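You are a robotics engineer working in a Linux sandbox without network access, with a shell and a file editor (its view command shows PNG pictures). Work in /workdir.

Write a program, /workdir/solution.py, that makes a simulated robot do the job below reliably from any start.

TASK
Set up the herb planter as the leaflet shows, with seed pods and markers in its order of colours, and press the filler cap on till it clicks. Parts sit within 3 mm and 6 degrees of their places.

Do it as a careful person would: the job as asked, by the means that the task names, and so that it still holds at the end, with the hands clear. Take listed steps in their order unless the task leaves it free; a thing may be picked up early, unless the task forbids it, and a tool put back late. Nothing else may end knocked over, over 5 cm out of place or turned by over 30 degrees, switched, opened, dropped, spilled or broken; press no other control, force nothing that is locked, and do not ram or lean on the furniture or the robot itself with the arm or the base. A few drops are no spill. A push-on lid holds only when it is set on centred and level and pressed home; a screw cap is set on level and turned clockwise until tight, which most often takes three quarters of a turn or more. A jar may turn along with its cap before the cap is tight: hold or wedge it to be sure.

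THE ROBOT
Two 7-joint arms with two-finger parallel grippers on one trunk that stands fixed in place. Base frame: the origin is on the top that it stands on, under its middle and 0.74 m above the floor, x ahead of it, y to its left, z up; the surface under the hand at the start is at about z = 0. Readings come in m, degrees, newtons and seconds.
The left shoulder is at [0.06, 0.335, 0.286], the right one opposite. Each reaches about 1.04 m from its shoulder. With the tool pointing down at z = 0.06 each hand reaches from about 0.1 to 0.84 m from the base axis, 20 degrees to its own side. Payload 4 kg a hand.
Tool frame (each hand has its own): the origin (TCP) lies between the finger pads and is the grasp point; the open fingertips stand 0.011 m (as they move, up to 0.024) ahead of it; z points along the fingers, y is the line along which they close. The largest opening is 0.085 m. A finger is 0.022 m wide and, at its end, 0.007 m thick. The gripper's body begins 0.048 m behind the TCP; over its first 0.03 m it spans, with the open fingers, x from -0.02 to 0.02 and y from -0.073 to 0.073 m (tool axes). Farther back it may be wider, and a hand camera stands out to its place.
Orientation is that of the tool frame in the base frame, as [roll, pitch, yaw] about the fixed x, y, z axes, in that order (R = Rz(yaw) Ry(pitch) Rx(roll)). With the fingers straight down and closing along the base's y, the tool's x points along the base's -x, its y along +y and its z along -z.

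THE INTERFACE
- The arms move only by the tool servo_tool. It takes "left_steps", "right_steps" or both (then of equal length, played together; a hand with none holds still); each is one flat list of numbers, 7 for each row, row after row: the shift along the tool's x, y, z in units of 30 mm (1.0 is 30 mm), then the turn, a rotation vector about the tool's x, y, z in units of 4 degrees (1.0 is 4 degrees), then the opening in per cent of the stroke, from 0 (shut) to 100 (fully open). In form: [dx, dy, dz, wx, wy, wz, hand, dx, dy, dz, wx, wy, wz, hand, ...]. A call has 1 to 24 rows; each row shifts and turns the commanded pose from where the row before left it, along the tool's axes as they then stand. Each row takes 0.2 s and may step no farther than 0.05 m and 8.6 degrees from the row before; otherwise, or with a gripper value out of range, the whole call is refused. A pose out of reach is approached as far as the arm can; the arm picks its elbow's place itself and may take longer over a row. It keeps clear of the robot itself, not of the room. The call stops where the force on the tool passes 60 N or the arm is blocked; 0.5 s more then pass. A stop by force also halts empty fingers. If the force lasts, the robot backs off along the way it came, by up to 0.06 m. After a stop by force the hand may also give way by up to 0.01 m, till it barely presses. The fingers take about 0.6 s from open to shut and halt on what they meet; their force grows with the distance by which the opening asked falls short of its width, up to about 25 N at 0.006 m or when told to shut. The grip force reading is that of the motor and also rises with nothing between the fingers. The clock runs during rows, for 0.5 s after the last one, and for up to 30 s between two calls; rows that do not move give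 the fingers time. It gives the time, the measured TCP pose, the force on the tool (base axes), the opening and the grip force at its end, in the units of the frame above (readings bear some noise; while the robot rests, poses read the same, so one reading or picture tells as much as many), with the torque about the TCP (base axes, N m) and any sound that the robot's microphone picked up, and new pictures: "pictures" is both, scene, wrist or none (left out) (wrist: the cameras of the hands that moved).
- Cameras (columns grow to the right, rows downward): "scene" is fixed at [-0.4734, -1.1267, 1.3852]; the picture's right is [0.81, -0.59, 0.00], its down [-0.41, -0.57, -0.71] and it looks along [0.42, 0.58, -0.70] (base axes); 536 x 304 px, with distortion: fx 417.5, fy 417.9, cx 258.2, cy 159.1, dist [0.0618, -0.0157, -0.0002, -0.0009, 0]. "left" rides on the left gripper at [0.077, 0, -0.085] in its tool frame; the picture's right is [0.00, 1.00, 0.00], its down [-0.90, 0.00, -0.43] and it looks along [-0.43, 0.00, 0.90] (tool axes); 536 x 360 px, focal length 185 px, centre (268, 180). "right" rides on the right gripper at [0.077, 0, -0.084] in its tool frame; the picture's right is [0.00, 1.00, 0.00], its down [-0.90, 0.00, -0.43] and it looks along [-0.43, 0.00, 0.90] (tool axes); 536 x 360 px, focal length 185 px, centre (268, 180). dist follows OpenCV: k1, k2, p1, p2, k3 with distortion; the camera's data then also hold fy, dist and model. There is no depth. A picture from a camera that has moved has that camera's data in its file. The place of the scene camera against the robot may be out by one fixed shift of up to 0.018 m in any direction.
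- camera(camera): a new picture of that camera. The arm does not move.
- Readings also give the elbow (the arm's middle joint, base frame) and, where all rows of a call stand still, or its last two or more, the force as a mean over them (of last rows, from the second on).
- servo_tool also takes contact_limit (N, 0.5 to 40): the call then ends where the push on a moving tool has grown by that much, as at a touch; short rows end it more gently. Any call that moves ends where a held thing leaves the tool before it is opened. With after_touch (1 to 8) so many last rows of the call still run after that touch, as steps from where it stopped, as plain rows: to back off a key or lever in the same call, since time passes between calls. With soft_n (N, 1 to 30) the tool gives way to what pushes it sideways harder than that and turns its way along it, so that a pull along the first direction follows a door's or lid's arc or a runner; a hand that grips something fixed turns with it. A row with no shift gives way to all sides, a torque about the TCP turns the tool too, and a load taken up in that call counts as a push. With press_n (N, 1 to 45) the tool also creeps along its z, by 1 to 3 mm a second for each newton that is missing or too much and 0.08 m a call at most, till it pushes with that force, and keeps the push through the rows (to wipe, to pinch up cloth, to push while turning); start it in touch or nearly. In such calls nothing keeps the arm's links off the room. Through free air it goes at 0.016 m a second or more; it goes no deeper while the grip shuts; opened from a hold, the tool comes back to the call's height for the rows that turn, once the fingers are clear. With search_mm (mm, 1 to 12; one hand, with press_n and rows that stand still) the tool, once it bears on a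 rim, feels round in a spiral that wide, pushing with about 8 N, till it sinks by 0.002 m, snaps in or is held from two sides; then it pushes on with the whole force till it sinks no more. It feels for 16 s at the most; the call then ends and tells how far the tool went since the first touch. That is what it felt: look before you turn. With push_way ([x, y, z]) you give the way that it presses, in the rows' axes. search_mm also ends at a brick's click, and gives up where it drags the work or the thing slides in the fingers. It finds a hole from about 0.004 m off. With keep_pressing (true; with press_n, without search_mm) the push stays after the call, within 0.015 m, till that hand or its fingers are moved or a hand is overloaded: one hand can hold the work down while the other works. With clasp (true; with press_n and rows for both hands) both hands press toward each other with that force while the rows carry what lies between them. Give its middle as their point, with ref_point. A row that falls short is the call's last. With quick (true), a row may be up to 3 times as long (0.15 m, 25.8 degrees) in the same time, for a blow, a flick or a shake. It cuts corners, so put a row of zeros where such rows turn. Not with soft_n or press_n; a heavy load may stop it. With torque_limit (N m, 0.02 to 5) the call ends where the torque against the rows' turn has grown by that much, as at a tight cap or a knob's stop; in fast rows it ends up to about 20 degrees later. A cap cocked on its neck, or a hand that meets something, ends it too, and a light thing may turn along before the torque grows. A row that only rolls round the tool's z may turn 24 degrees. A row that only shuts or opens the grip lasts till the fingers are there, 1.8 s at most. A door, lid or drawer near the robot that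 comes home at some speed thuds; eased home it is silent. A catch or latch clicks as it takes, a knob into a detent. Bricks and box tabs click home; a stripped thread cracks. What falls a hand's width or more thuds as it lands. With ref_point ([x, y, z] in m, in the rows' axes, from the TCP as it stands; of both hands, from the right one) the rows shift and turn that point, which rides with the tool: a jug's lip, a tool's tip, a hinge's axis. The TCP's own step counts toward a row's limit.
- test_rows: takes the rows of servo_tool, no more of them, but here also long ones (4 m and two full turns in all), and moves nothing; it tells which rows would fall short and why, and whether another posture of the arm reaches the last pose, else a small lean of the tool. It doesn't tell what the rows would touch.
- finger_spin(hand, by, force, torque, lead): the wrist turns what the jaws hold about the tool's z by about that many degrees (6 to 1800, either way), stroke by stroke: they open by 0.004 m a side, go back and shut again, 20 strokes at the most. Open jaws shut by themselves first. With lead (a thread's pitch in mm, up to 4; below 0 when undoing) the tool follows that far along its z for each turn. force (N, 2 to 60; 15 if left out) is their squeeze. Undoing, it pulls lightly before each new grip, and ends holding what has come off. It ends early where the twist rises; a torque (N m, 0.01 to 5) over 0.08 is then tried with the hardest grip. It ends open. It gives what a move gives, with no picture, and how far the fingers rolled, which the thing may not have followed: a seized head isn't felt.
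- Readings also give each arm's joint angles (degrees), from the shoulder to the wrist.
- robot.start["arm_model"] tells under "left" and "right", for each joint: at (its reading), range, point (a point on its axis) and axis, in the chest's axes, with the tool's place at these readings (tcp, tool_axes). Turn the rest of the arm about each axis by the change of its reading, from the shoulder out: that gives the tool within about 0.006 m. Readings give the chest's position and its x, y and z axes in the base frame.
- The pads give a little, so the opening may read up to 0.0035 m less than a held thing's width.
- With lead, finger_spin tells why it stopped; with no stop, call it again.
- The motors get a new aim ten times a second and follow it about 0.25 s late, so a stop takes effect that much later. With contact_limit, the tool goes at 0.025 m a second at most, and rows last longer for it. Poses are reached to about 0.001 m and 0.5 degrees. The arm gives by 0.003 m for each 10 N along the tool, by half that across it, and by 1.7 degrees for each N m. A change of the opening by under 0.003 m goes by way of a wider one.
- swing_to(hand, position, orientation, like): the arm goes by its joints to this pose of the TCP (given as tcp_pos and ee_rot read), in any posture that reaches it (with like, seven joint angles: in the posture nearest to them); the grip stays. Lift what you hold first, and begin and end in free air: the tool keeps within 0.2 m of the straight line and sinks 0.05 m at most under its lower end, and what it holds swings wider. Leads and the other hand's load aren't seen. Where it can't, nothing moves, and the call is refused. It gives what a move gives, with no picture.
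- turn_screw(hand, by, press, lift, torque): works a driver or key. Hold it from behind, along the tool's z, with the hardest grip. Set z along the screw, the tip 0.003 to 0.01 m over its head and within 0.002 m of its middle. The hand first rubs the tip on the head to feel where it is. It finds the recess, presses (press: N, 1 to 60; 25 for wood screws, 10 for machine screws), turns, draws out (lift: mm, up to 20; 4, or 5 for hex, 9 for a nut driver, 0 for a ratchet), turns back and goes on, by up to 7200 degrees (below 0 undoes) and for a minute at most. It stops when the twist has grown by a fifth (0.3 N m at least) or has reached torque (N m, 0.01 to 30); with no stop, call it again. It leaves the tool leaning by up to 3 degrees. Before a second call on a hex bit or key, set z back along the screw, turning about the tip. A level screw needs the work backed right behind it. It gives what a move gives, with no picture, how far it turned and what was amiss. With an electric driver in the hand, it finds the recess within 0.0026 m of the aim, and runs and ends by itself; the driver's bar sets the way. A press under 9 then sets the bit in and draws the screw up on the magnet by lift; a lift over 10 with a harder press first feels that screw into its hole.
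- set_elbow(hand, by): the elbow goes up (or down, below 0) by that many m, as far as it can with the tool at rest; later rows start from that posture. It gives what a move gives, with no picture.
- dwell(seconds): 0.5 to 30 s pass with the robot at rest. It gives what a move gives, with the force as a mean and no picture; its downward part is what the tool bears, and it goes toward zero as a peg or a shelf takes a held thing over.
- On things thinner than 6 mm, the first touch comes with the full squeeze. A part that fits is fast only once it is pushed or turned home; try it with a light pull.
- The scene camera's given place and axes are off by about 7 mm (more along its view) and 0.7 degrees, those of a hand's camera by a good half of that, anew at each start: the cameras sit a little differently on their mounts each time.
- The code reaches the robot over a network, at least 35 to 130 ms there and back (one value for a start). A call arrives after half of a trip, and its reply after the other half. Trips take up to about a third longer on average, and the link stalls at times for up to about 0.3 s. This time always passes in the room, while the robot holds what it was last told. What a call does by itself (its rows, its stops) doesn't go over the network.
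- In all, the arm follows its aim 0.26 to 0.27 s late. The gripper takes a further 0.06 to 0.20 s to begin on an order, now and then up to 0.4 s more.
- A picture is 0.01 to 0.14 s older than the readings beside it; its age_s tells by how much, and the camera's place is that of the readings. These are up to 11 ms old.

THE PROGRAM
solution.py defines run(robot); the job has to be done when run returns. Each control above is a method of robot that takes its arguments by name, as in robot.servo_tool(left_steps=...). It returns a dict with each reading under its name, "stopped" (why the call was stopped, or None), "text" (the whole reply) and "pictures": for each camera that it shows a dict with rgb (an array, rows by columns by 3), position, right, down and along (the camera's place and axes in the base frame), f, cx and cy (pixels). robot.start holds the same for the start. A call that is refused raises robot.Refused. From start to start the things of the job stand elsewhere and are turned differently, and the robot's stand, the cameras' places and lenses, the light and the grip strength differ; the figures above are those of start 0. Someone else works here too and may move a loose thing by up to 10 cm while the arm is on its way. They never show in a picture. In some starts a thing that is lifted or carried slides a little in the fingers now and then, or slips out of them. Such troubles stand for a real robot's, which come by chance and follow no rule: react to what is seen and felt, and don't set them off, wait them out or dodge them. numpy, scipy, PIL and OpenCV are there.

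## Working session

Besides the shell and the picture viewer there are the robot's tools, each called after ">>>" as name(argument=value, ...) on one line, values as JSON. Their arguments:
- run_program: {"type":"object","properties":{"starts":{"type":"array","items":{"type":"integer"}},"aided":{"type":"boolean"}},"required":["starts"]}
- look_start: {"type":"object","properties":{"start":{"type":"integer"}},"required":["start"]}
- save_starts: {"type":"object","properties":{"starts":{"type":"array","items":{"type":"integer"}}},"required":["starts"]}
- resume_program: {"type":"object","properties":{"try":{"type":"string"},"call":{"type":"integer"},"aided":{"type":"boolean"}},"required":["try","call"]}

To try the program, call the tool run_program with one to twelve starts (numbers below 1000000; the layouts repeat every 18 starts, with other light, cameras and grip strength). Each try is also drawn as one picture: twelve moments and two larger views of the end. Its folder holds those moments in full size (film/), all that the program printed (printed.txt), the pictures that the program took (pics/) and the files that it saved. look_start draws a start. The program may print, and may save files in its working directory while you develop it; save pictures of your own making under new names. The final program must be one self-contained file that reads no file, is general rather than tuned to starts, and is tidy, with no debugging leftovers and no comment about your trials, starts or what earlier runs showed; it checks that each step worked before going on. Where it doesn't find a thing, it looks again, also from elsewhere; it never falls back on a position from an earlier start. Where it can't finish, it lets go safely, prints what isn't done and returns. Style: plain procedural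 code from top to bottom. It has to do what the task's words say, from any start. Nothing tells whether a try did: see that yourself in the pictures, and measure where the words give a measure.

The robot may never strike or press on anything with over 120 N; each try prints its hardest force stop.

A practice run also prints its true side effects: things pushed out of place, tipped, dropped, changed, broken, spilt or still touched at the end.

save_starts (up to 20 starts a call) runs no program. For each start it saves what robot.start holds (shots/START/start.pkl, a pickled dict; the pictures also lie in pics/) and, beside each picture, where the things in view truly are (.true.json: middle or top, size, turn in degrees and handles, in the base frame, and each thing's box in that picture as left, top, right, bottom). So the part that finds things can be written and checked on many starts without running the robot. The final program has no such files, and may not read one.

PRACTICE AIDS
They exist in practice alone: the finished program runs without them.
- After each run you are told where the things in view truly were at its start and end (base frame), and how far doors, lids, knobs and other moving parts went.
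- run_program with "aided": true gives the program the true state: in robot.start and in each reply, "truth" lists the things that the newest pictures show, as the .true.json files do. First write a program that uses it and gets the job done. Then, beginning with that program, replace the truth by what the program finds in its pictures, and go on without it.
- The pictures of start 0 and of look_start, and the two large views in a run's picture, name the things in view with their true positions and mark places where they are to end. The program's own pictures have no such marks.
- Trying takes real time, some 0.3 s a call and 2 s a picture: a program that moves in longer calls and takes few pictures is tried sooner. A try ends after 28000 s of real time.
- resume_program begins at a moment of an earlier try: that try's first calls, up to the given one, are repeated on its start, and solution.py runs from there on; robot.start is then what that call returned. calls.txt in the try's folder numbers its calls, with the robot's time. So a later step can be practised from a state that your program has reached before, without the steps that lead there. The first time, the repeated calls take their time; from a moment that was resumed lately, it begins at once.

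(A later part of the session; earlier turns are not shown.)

View /workdir/tmp/a.png

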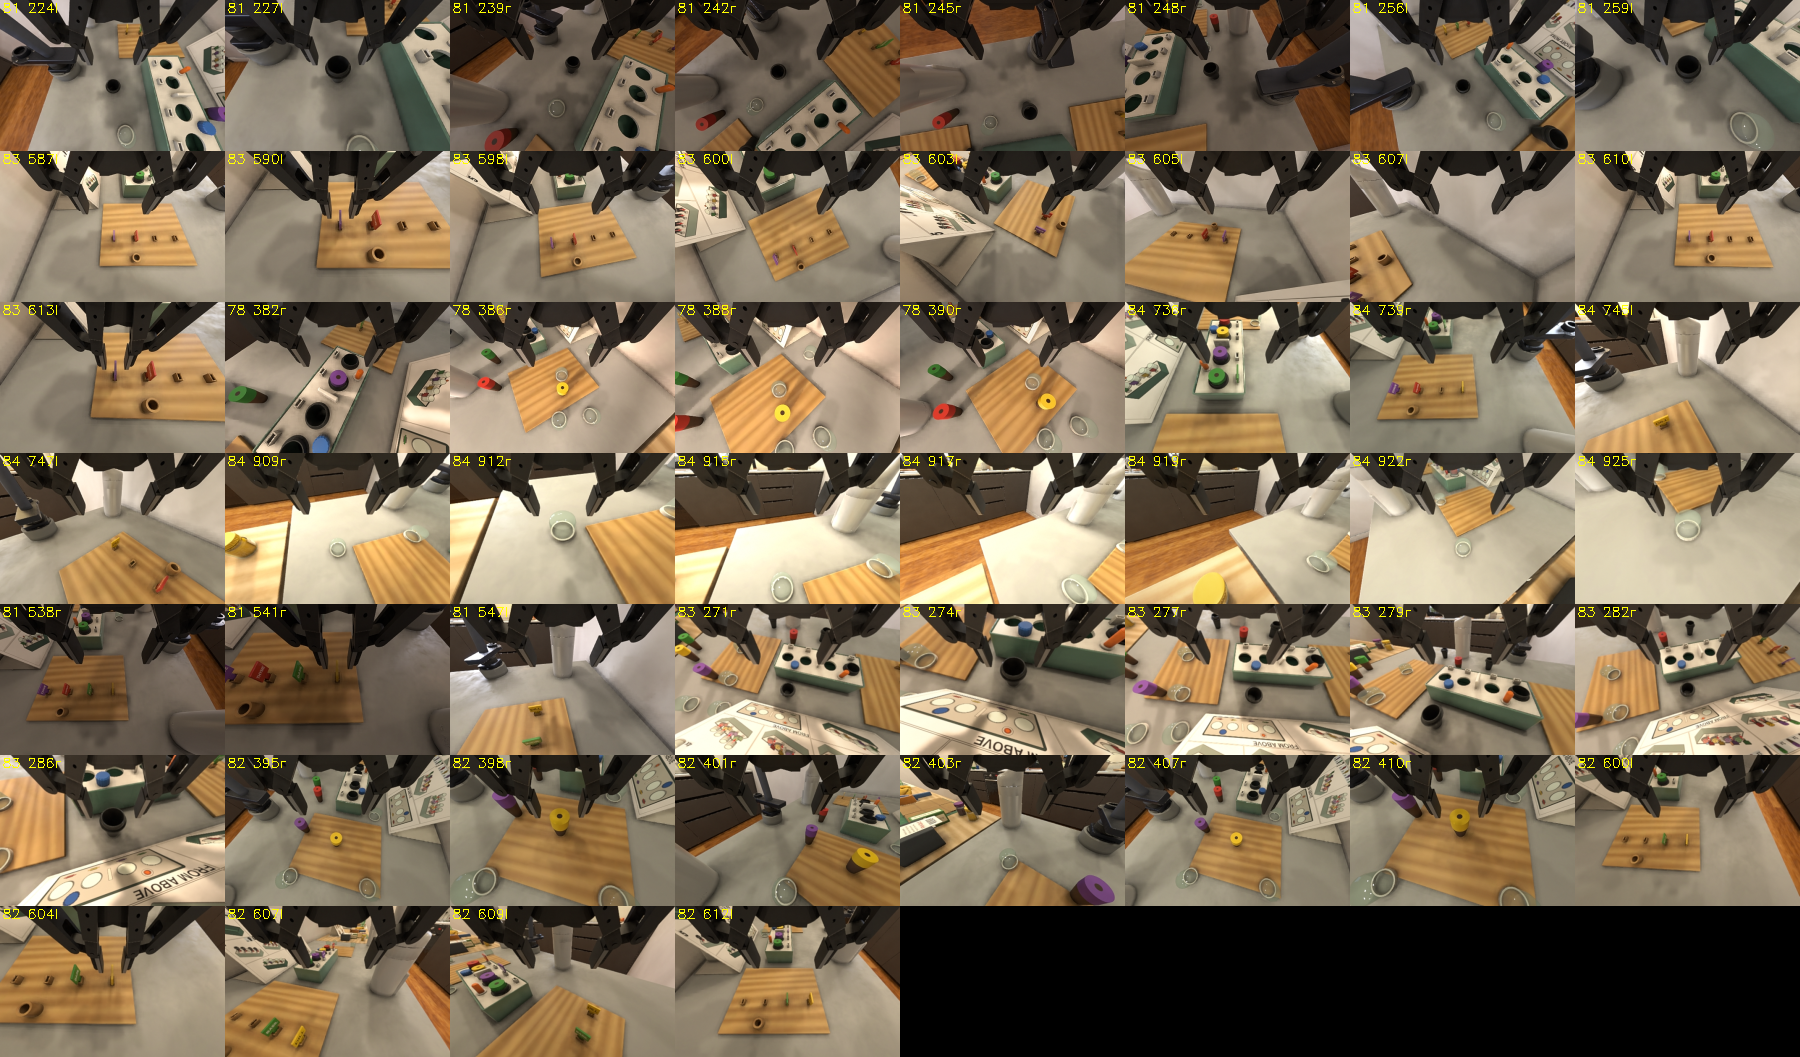

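View /workdir/tmp/b.png

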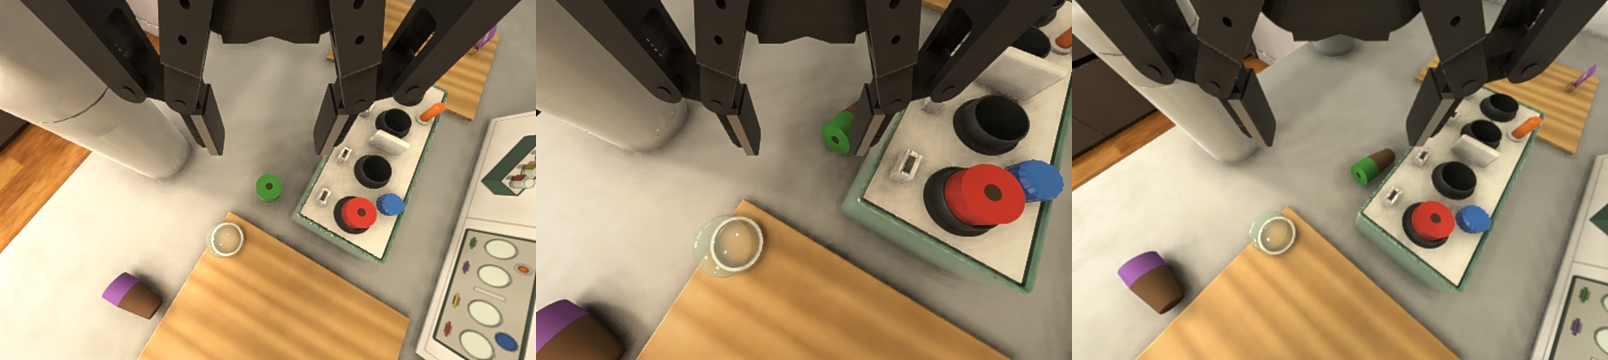

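>>> run_program(starts=[73,74,75,76,88,89,49,99,100,102,108,113], aided=false)

```text
start 73: the program ran to its end; ended at 1255 s after 695 calls; force stops 0; side effects: none; picture: runs/024_start73/film.png
truly, at the start (base frame, m): planter deck middle [0.367, 0.075, 0.025], turned 0.0 degrees; pod cup middle [0.417, -0.586, 0.038], turned -138.0 degrees; basil seed pod middle [0.217, -0.255, 0.034], turned 46.0 degrees; sprouting dome middle [0.4, -0.458, 0.028], turned -150.0 degrees; basil marker middle [0.332, 0.171, 0.03], turned -90.0 degrees; pod cup middle [0.629, -0.437, 0.03], turned -25.0 degrees; chive seed pod middle [0.222, -0.457, 0.042], turned 1.0 degrees; sprouting dome middle [0.329, -0.624, 0.024], turned -159.0 degrees; chive marker middle [0.472, 0.171, 0.03], turned -90.0 degrees; pod cup middle [0.202, -0.17, 0.03], turned 82.0 degrees; dill seed pod middle [0.575, -0.55, 0.034], turned 164.0 degrees; sprouting dome middle [0.139, -0.52, 0.02], turned 162.0 degrees; dill marker middle [0.262, 0.171, 0.03], turned -90.0 degrees; pod cup middle [0.499, -0.576, 0.038], turned -16.0 degrees; thyme seed pod middle [0.491, -0.278, 0.034], turned 35.0 degrees; sprouting dome middle [0.248, -0.661, 0.02], turned -90.0 degrees
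truly, at the end (base frame, m): planter deck middle [0.367, -0.172, 0.077], turned -90.0 degrees; pod cup middle [0.371, -0.214, 0.049], turned -180.0 degrees; basil seed pod middle [0.371, -0.065, 0.056], turned -43.0 degrees; sprouting dome middle [0.371, -0.214, 0.088], turned -60.0 degrees; basil marker middle [0.327, -0.064, 0.087], turned -90.0 degrees; pod cup middle [0.371, -0.281, 0.049], turned 94.0 degrees; chive seed pod middle [0.371, -0.129, 0.056], turned 135.0 degrees; sprouting dome middle [0.371, -0.065, 0.088], turned 170.0 degrees; chive marker middle [0.328, -0.13, 0.087], turned -90.0 degrees; pod cup middle [0.371, -0.13, 0.049], turned -7.0 degrees; dill seed pod middle [0.371, -0.215, 0.056], turned 152.0 degrees; sprouting dome middle [0.371, -0.13, 0.088], turned -78.0 degrees; dill marker middle [0.328, -0.214, 0.087], turned -90.0 degrees; pod cup middle [0.371, -0.064, 0.049], turned -60.0 degrees; thyme seed pod middle [0.371, -0.28, 0.056], turned 170.0 degrees; sprouting dome middle [0.372, -0.281, 0.088], turned 105.0 degrees
The planter is set up.

start 74: the program ran to its end; ended at 1173 s after 722 calls; force stops 0; side effects: none; picture: runs/024_start74/film.png
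truly, at the start (base frame, m): planter deck middle [0.343, 0.084, 0.025], turned -3.0 degrees; pod cup middle [0.19, -0.345, 0.03], turned 158.0 degrees; basil seed pod middle [0.468, -0.209, 0.034], turned -150.0 degrees; sprouting dome middle [0.426, -0.379, 0.028], turned 22.0 degrees; basil marker middle [0.314, 0.182, 0.03], turned -93.0 degrees; pod cup middle [0.246, -0.136, 0.03], turned 40.0 degrees; chive seed pod middle [0.168, -0.224, 0.034], turned -159.0 degrees; sprouting dome middle [0.405, -0.477, 0.028], turned -165.0 degrees; chive marker middle [0.453, 0.174, 0.03], turned -93.0 degrees; pod cup middle [0.1, -0.44, 0.03], turned 89.0 degrees; dill seed pod middle [0.573, -0.456, 0.034], turned -94.0 degrees; sprouting dome middle [0.36, -0.615, 0.025], turned 62.0 degrees; dill marker middle [0.244, 0.186, 0.03], turned -93.0 degrees; pod cup middle [0.488, -0.285, 0.03], turned 101.0 degrees; thyme seed pod middle [0.152, -0.526, 0.034], turned -1.0 degrees; sprouting dome middle [0.538, -0.587, 0.024], turned 162.0 degrees
truly, at the end (base frame, m): planter deck middle [0.367, -0.172, 0.077], turned -90.0 degrees; pod cup middle [0.371, -0.28, 0.049], turned -113.0 degrees; basil seed pod middle [0.37, -0.063, 0.056], turned -135.0 degrees; sprouting dome middle [0.371, -0.214, 0.088], turned 97.0 degrees; basil marker middle [0.328, -0.064, 0.087], turned -90.0 degrees; pod cup middle [0.371, -0.064, 0.049], turned 26.0 degrees; chive seed pod middle [0.371, -0.13, 0.056], turned 156.0 degrees; sprouting dome middle [0.371, -0.13, 0.088], turned -46.0 degrees; chive marker middle [0.327, -0.13, 0.087], turned -90.0 degrees; pod cup middle [0.371, -0.214, 0.049], turned 120.0 degrees; dill seed pod middle [0.371, -0.214, 0.056], turned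 -169.0 degrees; sprouting dome middle [0.372, -0.281, 0.088], turned -57.0 degrees; dill marker middle [0.327, -0.213, 0.087], turned -90.0 degrees; pod cup middle [0.372, -0.13, 0.049], turned 41.0 degrees; thyme seed pod middle [0.371, -0.281, 0.056], turned 118.0 degrees; sprouting dome middle [0.371, -0.064, 0.088], turned 178.0 degrees
The planter is set up.

start 75: the program ran to its end; ended at 1222 s after 685 calls; force stops 0; side effects: none; picture: runs/024_start75/film.png
truly, at the start (base frame, m): planter deck middle [0.213, 0.067, 0.024], turned -1.0 degrees; pod cup middle [0.225, -0.442, 0.038], turned -161.0 degrees; basil seed pod middle [0.384, -0.363, 0.042], turned 99.0 degrees; sprouting dome middle [0.185, -0.304, 0.02], turned 105.0 degrees; basil marker middle [0.332, 0.171, 0.03], turned -90.0 degrees; pod cup middle [0.43, -0.669, 0.03], turned 158.0 degrees; chive seed pod middle [0.254, -0.159, 0.034], turned -40.0 degrees; sprouting dome middle [0.282, -0.719, 0.02], turned -78.0 degrees; chive marker middle [0.472, 0.171, 0.03], turned -90.0 degrees; pod cup middle [0.487, -0.288, 0.03], turned 170.0 degrees; dill seed pod middle [0.135, -0.454, 0.034], turned 87.0 degrees; sprouting dome middle [0.308, -0.419, 0.028], turned -12.0 degrees; dill marker middle [0.262, 0.171, 0.03], turned -90.0 degrees; pod cup middle [0.632, -0.443, 0.03], turned -171.0 degrees; thyme seed pod middle [0.394, -0.533, 0.042], turned -100.0 degrees; sprouting dome middle [0.587, -0.627, 0.02], turned 179.0 degrees
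truly, at the end (base frame, m): planter deck middle [0.367, -0.172, 0.077], turned -90.0 degrees; pod cup middle [0.371, -0.28, 0.049], turned -57.0 degrees; basil seed pod middle [0.37, -0.065, 0.056], turned 40.0 degrees; sprouting dome middle [0.371, -0.131, 0.088], turned 105.0 degrees; basil marker middle [0.327, -0.065, 0.087], turned -90.0 degrees; pod cup middle [0.37, -0.065, 0.049], turned -120.0 degrees; chive seed pod middle [0.371, -0.13, 0.056], turned -25.0 degrees; sprouting dome middle [0.37, -0.065, 0.088], turned 133.0 degrees; chive marker middle [0.327, -0.13, 0.087], turned -90.0 degrees; pod cup middle [0.371, -0.13, 0.049], turned -56.0 degrees; dill seed pod middle [0.371, -0.214, 0.056], turned 117.0 degrees; sprouting dome middle [0.37, -0.215, 0.088], turned 138.0 degrees; dill marker middle [0.327, -0.214, 0.087], turned -90.0 degrees; pod cup middle [0.37, -0.214, 0.049], turned -141.0 degrees; thyme seed pod middle [0.37, -0.281, 0.056], turned -70.0 degrees; sprouting dome middle [0.37, -0.28, 0.088], turned -1.0 degrees
The planter is set up.

start 76: the program ran to its end; ended at 1135 s after 683 calls; force stops 0; side effects: none; picture: runs/024_start76/film.png
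truly, at the start (base frame, m): planter deck middle [0.33, 0.094, 0.025], turned -4.0 degrees; pod cup middle [0.226, -0.283, 0.03], turned -56.0 degrees; basil seed pod middle [0.466, -0.49, 0.042], turned -173.0 degrees; sprouting dome middle [0.223, -0.685, 0.02], turned -178.0 degrees; basil marker middle [0.301, 0.192, 0.03], turned -94.0 degrees; pod cup middle [0.475, -0.218, 0.03], turned -4.0 degrees; chive seed pod middle [0.482, -0.547, 0.042], turned -88.0 degrees; sprouting dome middle [0.393, -0.402, 0.028], turned -106.0 degrees; chive marker middle [0.441, 0.182, 0.03], turned -94.0 degrees; pod cup middle [0.315, -0.371, 0.038], turned 20.0 degrees; dill seed pod middle [0.601, -0.461, 0.034], turned -117.0 degrees; sprouting dome middle [0.406, -0.61, 0.026], turned -40.0 degrees; dill marker middle [0.231, 0.196, 0.03], turned -94.0 degrees; pod cup middle [0.197, -0.195, 0.03], turned -113.0 degrees; thyme seed pod middle [0.26, -0.457, 0.042], turned -68.0 degrees; sprouting dome middle [0.583, -0.557, 0.02], turned -137.0 degrees
truly, at the end (base frame, m): planter deck middle [0.366, -0.172, 0.077], turned -90.0 degrees; pod cup middle [0.37, -0.214, 0.049], turned 2.0 degrees; basil seed pod middle [0.37, -0.066, 0.056], turned -143.0 degrees; sprouting dome middle [0.37, -0.129, 0.088], turned 1.0 degrees; basil marker middle [0.326, -0.064, 0.087], turned -90.0 degrees; pod cup middle [0.37, -0.13, 0.049], turned 11.0 degrees; chive seed pod middle [0.37, -0.129, 0.056], turned -88.0 degrees; sprouting dome middle [0.371, -0.214, 0.088], turned 163.0 degrees; chive marker middle [0.326, -0.131, 0.087], turned -90.0 degrees; pod cup middle [0.369, -0.28, 0.049], turned 49.0 degrees; dill seed pod middle [0.37, -0.215, 0.056], turned 47.0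 degrees; sprouting dome middle [0.369, -0.28, 0.088], turned -146.0 degrees; dill marker middle [0.326, -0.213, 0.087], turned -90.0 degrees; pod cup middle [0.37, -0.065, 0.049], turned -172.0 degrees; thyme seed pod middle [0.369, -0.28, 0.056], turned 37.0 degrees; sprouting dome middle [0.37, -0.065, 0.088], turned -151.0 degrees
The planter is set up.

start 88: the program ran to its end; ended at 1187 s after 717 calls; force stops 0; side effects: none; picture: runs/024_start88/film.png
truly, at the start (base frame, m): planter deck middle [0.367, 0.075, 0.025], turned 0.0 degrees; pod cup middle [0.231, -0.097, 0.03], turned -95.0 degrees; basil seed pod middle [0.341, -0.39, 0.042], turned 147.0 degrees; sprouting dome middle [0.602, -0.613, 0.02], turned 104.0 degrees; basil marker middle [0.332, 0.171, 0.03], turned -90.0 degrees; pod cup middle [0.163, -0.178, 0.03], turned 12.0 degrees; chive seed pod middle [0.094, -0.462, 0.034], turned -122.0 degrees; sprouting dome middle [0.341, -0.617, 0.025], turned -100.0 degrees; chive marker middle [0.472, 0.171, 0.03], turned -90.0 degrees; pod cup middle [0.264, -0.324, 0.03], turned -81.0 degrees; dill seed pod middle [0.198, -0.294, 0.034], turned 97.0 degrees; sprouting dome middle [0.312, -0.489, 0.028], turned 42.0 degrees; dill marker middle [0.262, 0.171, 0.03], turned -90.0 degrees; pod cup middle [0.487, -0.211, 0.03], turned -97.0 degrees; thyme seed pod middle [0.491, -0.121, 0.034], turned -25.0 degrees; sprouting dome middle [0.595, -0.455, 0.02], turned 117.0 degrees
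truly, at the end (base frame, m): planter deck middle [0.368, -0.172, 0.077], turned -90.0 degrees; pod cup middle [0.372, -0.131, 0.049], turned -93.0 degrees; basil seed pod middle [0.372, -0.064, 0.056], turned -49.0 degrees; sprouting dome middle [0.371, -0.063, 0.088], turned -90.0 degrees; basil marker middle [0.327, -0.065, 0.087], turned -90.0 degrees; pod cup middle [0.372, -0.064, 0.049], turned 71.0 degrees; chive seed pod middle [0.372, -0.131, 0.056], turned -152.0 degrees; sprouting dome middle [0.371, -0.214, 0.088], turned -56.0 degrees; chive marker middle [0.328, -0.131, 0.087], turned -90.0 degrees; pod cup middle [0.372, -0.281, 0.049], turned -63.0 degrees; dill seed pod middle [0.373, -0.214, 0.056], turned -128.0 degrees; sprouting dome middle [0.371, -0.131, 0.088], turned 102.0 degrees; dill marker middle [0.328, -0.214, 0.087], turned -90.0 degrees; pod cup middle [0.372, -0.214, 0.049], turned -126.0 degrees; thyme seed pod middle [0.372, -0.28, 0.056], turned 5.0 degrees; sprouting dome middle [0.371, -0.28, 0.088], turned -152.0 degrees
The planter is set up.

start 89: the program ran to its end; ended at 1224 s after 727 calls; force stops 0; side effects: none; picture: runs/024_start89/film.png
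truly, at the start (base frame, m): planter deck middle [0.333, 0.198, 0.025], turned -178.0 degrees; pod cup middle [0.145, -0.122, 0.03], turned -162.0 degrees; basil seed pod middle [0.298, -0.338, 0.042], turned 104.0 degrees; sprouting dome middle [0.259, -0.554, 0.02], turned 132.0 degrees; basil marker middle [0.282, 0.321, 0.03], turned -90.0 degrees; pod cup middle [0.091, -0.223, 0.03], turned -39.0 degrees; sprouting dome middle [0.431, -0.377, 0.028], turned -140.0 degrees; chive marker middle [0.422, 0.321, 0.03], turned -90.0 degrees; pod cup middle [0.345, -0.543, 0.03], turned 31.0 degrees; dill seed pod middle [0.174, -0.41, 0.042], turned 97.0 degrees; sprouting dome middle [0.457, -0.526, 0.02], turned 169.0 degrees; dill marker middle [0.212, 0.321, 0.03], turned -90.0 degrees; pod cup middle [0.435, 0.033, 0.03], turned 111.0 degrees; thyme seed pod middle [0.01, -0.204, 0.034], turned 32.0 degrees; sprouting dome middle [0.444, -0.102, 0.02], turned 21.0 degrees; thyme marker middle [0.352, 0.321, 0.03], turned -90.0 degrees
truly, at the end (base frame, m): planter deck middle [0.318, -0.022, 0.077], turned -90.0 degrees; pod cup middle [0.321, -0.13, 0.049], turned 167.0 degrees; basil seed pod middle [0.322, 0.087, 0.056], turned 178.0 degrees; sprouting dome middle [0.322, 0.02, 0.088], turned -138.0 degrees; basil marker middle [0.278, 0.086, 0.087], turned -90.0 degrees; pod cup middle [0.321, -0.064, 0.049], turned -174.0 degrees; chive seed pod middle [0.322, 0.021, 0.056], turned -17.0 degrees; sprouting dome middle [0.322, -0.064, 0.088], turned 70.0 degrees; chive marker middle [0.278, 0.02, 0.087], turned -90.0 degrees; pod cup middle [0.322, 0.086, 0.049], turned -89.0 degrees; dill seed pod middle [0.322, -0.064, 0.056], turned 127.0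 degrees; sprouting dome middle [0.322, 0.086, 0.088], turned 63.0 degrees; dill marker middle [0.278, -0.064, 0.087], turned -90.0 degrees; pod cup middle [0.322, 0.02, 0.049], turned 111.0 degrees; thyme seed pod middle [0.321, -0.13, 0.056], turned -88.0 degrees; sprouting dome middle [0.321, -0.13, 0.088], turned -24.0 degrees
The planter is set up.

start 49: the program ran to its end; ended at 1265 s after 729 calls; force stops 0; side effects: none; picture: runs/024_start49/film.png
truly, at the start (base frame, m): planter deck middle [0.304, 0.241, 0.025], turned 3.0 degrees; basil seed pod middle [0.122, -0.455, 0.034], turned 152.0 degrees; sprouting dome middle [0.544, -0.483, 0.02], turned -12.0 degrees; basil marker middle [0.264, 0.335, 0.03], turned -87.0 degrees; pod cup middle [0.441, -0.212, 0.038], turned -108.0 degrees; chive seed pod middle [0.201, -0.057, 0.034], turned -156.0 degrees; sprouting dome middle [0.225, -0.32, 0.028], turned 93.0 degrees; chive marker middle [0.403, 0.343, 0.03], turned -87.0 degrees; pod cup middle [0.273, -0.221, 0.038], turned -161.0 degrees; dill seed pod middle [0.191, -0.53, 0.034], turned -1.0 degrees; sprouting dome middle [0.226, -0.398, 0.028], turned -75.0 degrees; dill marker middle [0.194, 0.331, 0.03], turned -87.0 degrees; thyme seed pod middle [0.436, -0.405, 0.042], turned -65.0 degrees; sprouting dome middle [0.611, -0.37, 0.02], turned -162.0 degrees; thyme marker middle [0.334, 0.339, 0.03], turned -87.0 degrees; float gauge middle [0.234, 0.503, 0.041], turned 90.0 degrees
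truly, at the end (base frame, m): planter deck middle [0.316, -0.022, 0.077], turned -90.0 degrees; pod cup middle [0.32, -0.13, 0.049], turned -145.0 degrees; basil seed pod middle [0.32, 0.086, 0.056], turned -133.0 degrees; sprouting dome middle [0.32, 0.086, 0.088], turned 48.0 degrees; basil marker middle [0.276, 0.086, 0.087], turned -90.0 degrees; pod cup middle [0.32, 0.086, 0.049], turned -79.0 degrees; chive seed pod middle [0.32, 0.02, 0.056], turned -170.0 degrees; sprouting dome middle [0.32, 0.019, 0.088], turned -88.0 degrees; chive marker middle [0.276, 0.02, 0.087], turned -90.0 degrees; pod cup middle [0.32, -0.064, 0.049], turned 164.0 degrees; dill seed pod middle [0.32, -0.064, 0.056], turned 118.0 degrees; sprouting dome middle [0.32, -0.064, 0.088], turned -60.0 degrees; dill marker middle [0.276, -0.064, 0.087], turned -90.0 degrees; pod cup middle [0.32, 0.02, 0.049], turned -120.0 degrees; thyme seed pod middle [0.321, -0.131, 0.056], turned -170.0 degrees; sprouting dome middle [0.321, -0.13, 0.088], turned -28.0 degrees
The planter is set up.

start 99: the program ran to its end; ended at 1254 s after 717 calls; force stops 0; side effects: none; picture: runs/024_start99/film.png
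truly, at the start (base frame, m): planter deck middle [0.367, 0.125, 0.025], turned 0.0 degrees; pod cup middle [0.311, -0.309, 0.038], turned -99.0 degrees; basil seed pod middle [0.681, -0.467, 0.034], turned -174.0 degrees; sprouting dome middle [0.224, -0.222, 0.02], turned -143.0 degrees; basil marker middle [0.332, 0.221, 0.03], turned -90.0 degrees; pod cup middle [0.501, -0.587, 0.02], turned -175.0 degrees; chive seed pod middle [0.475, -0.169, 0.034], turned 21.0 degrees; sprouting dome middle [0.663, -0.383, 0.02], turned 20.0 degrees; chive marker middle [0.472, 0.221, 0.03], turned -90.0 degrees; pod cup middle [0.187, -0.085, 0.03], turned 111.0 degrees; dill seed pod middle [0.42, -0.6, 0.034], turned -5.0 degrees; sprouting dome middle [0.268, -0.612, 0.02], turned 23.0 degrees; dill marker middle [0.262, 0.221, 0.03], turned -90.0 degrees; pod cup middle [0.404, -0.476, 0.038], turned -160.0 degrees; thyme seed pod middle [0.166, -0.34, 0.034], turned -47.0 degrees; sprouting dome middle [0.167, -0.612, 0.02], turned 86.0 degrees
truly, at the end (base frame, m): planter deck middle [0.367, -0.122, 0.077], turned -90.0 degrees; pod cup middle [0.372, -0.23, 0.049], turned -85.0 degrees; basil seed pod middle [0.371, -0.014, 0.056], turned 87.0 degrees; sprouting dome middle [0.371, -0.015, 0.088], turned -172.0 degrees; basil marker middle [0.327, -0.015, 0.087], turned -90.0 degrees; pod cup middle [0.371, -0.164, 0.049], turned 45.0 degrees; chive seed pod middle [0.372, -0.079, 0.056], turned 128.0 degrees; sprouting dome middle [0.372, -0.231, 0.088], turned 125.0 degrees; chive marker middle [0.327, -0.08, 0.087], turned -90.0 degrees; pod cup middle [0.371, -0.015, 0.049], turned 35.0 degrees; dill seed pod middle [0.371, -0.164, 0.056], turned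 85.0 degrees; sprouting dome middle [0.372, -0.079, 0.088], turned 97.0 degrees; dill marker middle [0.328, -0.164, 0.087], turned -90.0 degrees; pod cup middle [0.372, -0.08, 0.049], turned -85.0 degrees; thyme seed pod middle [0.372, -0.23, 0.056], turned 57.0 degrees; sprouting dome middle [0.371, -0.163, 0.088], turned -63.0 degrees
The planter is set up.

start 100: the program ran to its end; ended at 1405 s after 817 calls; force stops 0; side effects: none; picture: runs/024_start100/film.png
truly, at the start (base frame, m): planter deck middle [0.33, 0.451, 0.025], turned -176.0 degrees; pod cup middle [0.17, 0.035, 0.02], turned 129.0 degrees; basil seed pod middle [0.183, 0.197, 0.034], turned 159.0 degrees; sprouting dome middle [0.236, -0.215, 0.025], turned 73.0 degrees; basil marker middle [0.332, 0.571, 0.03], turned -90.0 degrees; pod cup middle [0.624, -0.037, 0.03], turned 103.0 degrees; chive seed pod middle [0.221, -0.049, 0.042], turned -81.0 degrees; sprouting dome middle [0.476, -0.182, 0.028], turned -106.0 degrees; chive marker middle [0.472, 0.571, 0.03], turned -90.0 degrees; pod cup middle [0.332, 0.041, 0.038], turned -13.0 degrees; dill seed pod middle [0.353, -0.074, 0.042], turned -112.0 degrees; sprouting dome middle [0.486, 0.092, 0.02], turned 167.0 degrees; dill marker middle [0.262, 0.571, 0.03], turned -90.0 degrees; pod cup middle [0.107, -0.008, 0.03], turned 36.0 degrees; thyme seed pod middle [0.215, 0.127, 0.034], turned 29.0 degrees; sprouting dome middle [0.439, -0.285, 0.02], turned 67.0 degrees
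truly, at the end (base frame, m): planter deck middle [0.367, 0.229, 0.077], turned -90.0 degrees; pod cup middle [0.371, 0.271, 0.049], turned -90.0 degrees; basil seed pod middle [0.372, 0.337, 0.056], turned 24.0 degrees; sprouting dome middle [0.372, 0.337, 0.088], turned 166.0 degrees; basil marker middle [0.328, 0.338, 0.087], turned -90.0 degrees; pod cup middle [0.371, 0.121, 0.049], turned -137.0 degrees; chive seed pod middle [0.371, 0.27, 0.056], turned -21.0 degrees; sprouting dome middle [0.371, 0.121, 0.088], turned -77.0 degrees; chive marker middle [0.327, 0.271, 0.087], turned -90.0 degrees; pod cup middle [0.37, 0.186, 0.049], turned 1.0 degrees; dill seed pod middle [0.37, 0.186, 0.056], turned -36.0 degrees; sprouting dome middle [0.371, 0.187, 0.088], turned -89.0 degrees; dill marker middle [0.327, 0.188, 0.087], turned -90.0 degrees; pod cup middle [0.372, 0.337, 0.049], turned 94.0 degrees; thyme seed pod middle [0.372, 0.121, 0.056], turned -91.0 degrees; sprouting dome middle [0.371, 0.271, 0.088], turned -143.0 degrees
The planter is set up.

start 102: the program ran to its end; ended at 1461 s after 852 calls; force stops 0; side effects: none; picture: runs/024_start102/film.png
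truly, at the start (base frame, m): planter deck middle [0.367, 0.075, 0.025], turned 0.0 degrees; pod cup middle [0.183, -0.242, 0.03], turned -44.0 degrees; basil seed pod middle [0.259, -0.301, 0.034], turned 101.0 degrees; sprouting dome middle [0.238, -0.392, 0.028], turned 131.0 degrees; basil marker middle [0.332, 0.171, 0.03], turned -90.0 degrees; pod cup middle [0.446, -0.404, 0.038], turned 13.0 degrees; chive seed pod middle [0.171, -0.52, 0.016], turned 91.0 degrees; sprouting dome middle [0.337, -0.653, 0.02], turned -89.0 degrees; chive marker middle [0.472, 0.171, 0.03], turned -90.0 degrees; pod cup middle [0.363, -0.521, 0.038], turned 160.0 degrees; dill seed pod middle [0.559, -0.434, 0.016], turned 89.0 degrees; sprouting dome middle [0.475, -0.568, 0.028], turned 102.0 degrees; dill marker middle [0.262, 0.171, 0.03], turned -90.0 degrees; pod cup middle [0.645, -0.54, 0.03], turned -163.0 degrees; thyme seed pod middle [0.594, -0.466, 0.034], turned 106.0 degrees; sprouting dome middle [0.213, -0.647, 0.02], turned -11.0 degrees
truly, at the end (base frame, m): planter deck middle [0.367, -0.172, 0.077], turned -90.0 degrees; pod cup middle [0.372, -0.215, 0.049], turned 43.0 degrees; basil seed pod middle [0.372, -0.065, 0.056], turned 161.0 degrees; sprouting dome middle [0.371, -0.131, 0.088], turned 180.0 degrees; basil marker middle [0.327, -0.064, 0.087], turned -90.0 degrees; pod cup middle [0.372, -0.065, 0.049], turned 134.0 degrees; chive seed pod middle [0.369, -0.131, 0.056], turned 40.0 degrees; sprouting dome middle [0.372, -0.064, 0.088], turned -149.0 degrees; chive marker middle [0.327, -0.13, 0.087], turned -90.0 degrees; pod cup middle [0.37, -0.131, 0.049], turned -141.0 degrees; dill seed pod middle [0.371, -0.215, 0.056], turned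 168.0 degrees; sprouting dome middle [0.371, -0.281, 0.088], turned 178.0 degrees; dill marker middle [0.327, -0.215, 0.087], turned -90.0 degrees; pod cup middle [0.372, -0.28, 0.049], turned 105.0 degrees; thyme seed pod middle [0.372, -0.281, 0.056], turned -178.0 degrees; sprouting dome middle [0.372, -0.214, 0.088], turned 99.0 degrees
The planter is set up.

start 108: the program ran to its end; ended at 1250 s after 720 calls; force stops 0; side effects: none; picture: runs/024_start108/film.png
truly, at the start (base frame, m): planter deck middle [0.302, 0.226, 0.025], turned -1.0 degrees; pod cup middle [0.108, -0.499, 0.03], turned 29.0 degrees; basil seed pod middle [0.333, -0.338, 0.042], turned 68.0 degrees; basil marker middle [0.269, 0.323, 0.03], turned -91.0 degrees; pod cup middle [0.046, -0.214, 0.03], turned -127.0 degrees; chive seed pod middle [0.281, -0.21, 0.042], turned 79.0 degrees; sprouting dome middle [0.545, -0.317, 0.02], turned -100.0 degrees; chive marker middle [0.409, 0.32, 0.03], turned -91.0 degrees; pod cup middle [0.149, 0.023, 0.03], turned -122.0 degrees; dill seed pod middle [0.162, -0.141, 0.034], turned 136.0 degrees; sprouting dome middle [0.504, -0.511, 0.02], turned -29.0 degrees; dill marker middle [0.199, 0.324, 0.03], turned -91.0 degrees; pod cup middle [0.327, -0.27, 0.038], turned -96.0 degrees; thyme seed pod middle [0.432, -0.135, 0.034], turned -42.0 degrees; sprouting dome middle [0.405, -0.265, 0.028], turned -116.0 degrees; thyme marker middle [0.339, 0.321, 0.03], turned -91.0 degrees
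truly, at the end (base frame, m): planter deck middle [0.318, -0.023, 0.077], turned -90.0 degrees; pod cup middle [0.322, -0.13, 0.049], turned -151.0 degrees; basil seed pod middle [0.321, 0.085, 0.056], turned -98.0 degrees; sprouting dome middle [0.321, 0.019, 0.088], turned -21.0 degrees; basil marker middle [0.278, 0.085, 0.087], turned -90.0 degrees; pod cup middle [0.321, -0.065, 0.049], turned 83.0 degrees; chive seed pod middle [0.32, 0.019, 0.056], turned 94.0 degrees; sprouting dome middle [0.321, -0.131, 0.088], turned 171.0 degrees; chive marker middle [0.278, 0.02, 0.087], turned -90.0 degrees; pod cup middle [0.321, 0.085, 0.049], turned -108.0 degrees; dill seed pod middle [0.32, -0.065, 0.056], turned 137.0 degrees; sprouting dome middle [0.321, 0.085, 0.088], turned 167.0 degrees; dill marker middle [0.278, -0.065, 0.087], turned -90.0 degrees; pod cup middle [0.321, 0.019, 0.049], turned -141.0 degrees; thyme seed pod middle [0.322, -0.129, 0.056], turned -118.0 degrees; sprouting dome middle [0.32, -0.065, 0.088], turned -26.0 degrees
The planter is set up.

start 113: the program ran to its end; ended at 1383 s after 793 calls; force stops 0; side effects: none; picture: runs/024_start113/film.png
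truly, at the start (base frame, m): planter deck middle [0.367, 0.075, 0.025], turned 0.0 degrees; pod cup middle [0.173, -0.218, 0.03], turned 110.0 degrees; basil seed pod middle [0.65, -0.457, 0.034], turned 151.0 degrees; sprouting dome middle [0.25, -0.4, 0.028], turned -105.0 degrees; basil marker middle [0.332, 0.171, 0.03], turned -90.0 degrees; pod cup middle [0.108, -0.086, 0.03], turned -140.0 degrees; chive seed pod middle [0.172, -0.401, 0.034], turned -138.0 degrees; sprouting dome middle [0.493, -0.576, 0.028], turned 25.0 degrees; chive marker middle [0.472, 0.171, 0.03], turned -90.0 degrees; pod cup middle [0.444, -0.389, 0.038], turned 47.0 degrees; dill marker middle [0.262, 0.171, 0.03], turned -90.0 degrees; pod cup middle [0.403, -0.476, 0.038], turned -37.0 degrees; thyme seed pod middle [0.601, -0.53, 0.034], turned -56.0 degrees; thyme marker middle [0.402, 0.171, 0.03], turned -90.0 degrees; float gauge middle [0.1, 0.078, 0.041], turned 52.0 degrees; filler cap middle [0.134, -0.001, 0.011], turned -97.0 degrees
truly, at the end (base frame, m): planter deck middle [0.368, -0.173, 0.077], turned -90.0 degrees; pod cup middle [0.372, -0.131, 0.049], turned 50.0 degrees; basil seed pod middle [0.37, -0.064, 0.056], turned -60.0 degrees; sprouting dome middle [0.372, -0.131, 0.088], turned -44.0 degrees; basil marker middle [0.328, -0.064, 0.087], turned -90.0 degrees; pod cup middle [0.371, -0.214, 0.049], turned -83.0 degrees; chive seed pod middle [0.371, -0.131, 0.056], turned 27.0 degrees; sprouting dome middle [0.37, -0.281, 0.088], turned -155.0 degrees; chive marker middle [0.328, -0.13, 0.087], turned -90.0 degrees; pod cup middle [0.371, -0.064, 0.049], turned 46.0 degrees; dill seed pod middle [0.372, -0.215, 0.056], turned -51.0 degrees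; sprouting dome middle [0.371, -0.065, 0.088], turned -87.0 degrees; dill marker middle [0.327, -0.214, 0.087], turned -90.0 degrees; pod cup middle [0.372, -0.28, 0.049], turned 24.0 degrees; thyme seed pod middle [0.372, -0.281, 0.056], turned 21.0 degrees; sprouting dome middle [0.372, -0.215, 0.088], turned 91.0 degrees
The planter is set up.
```

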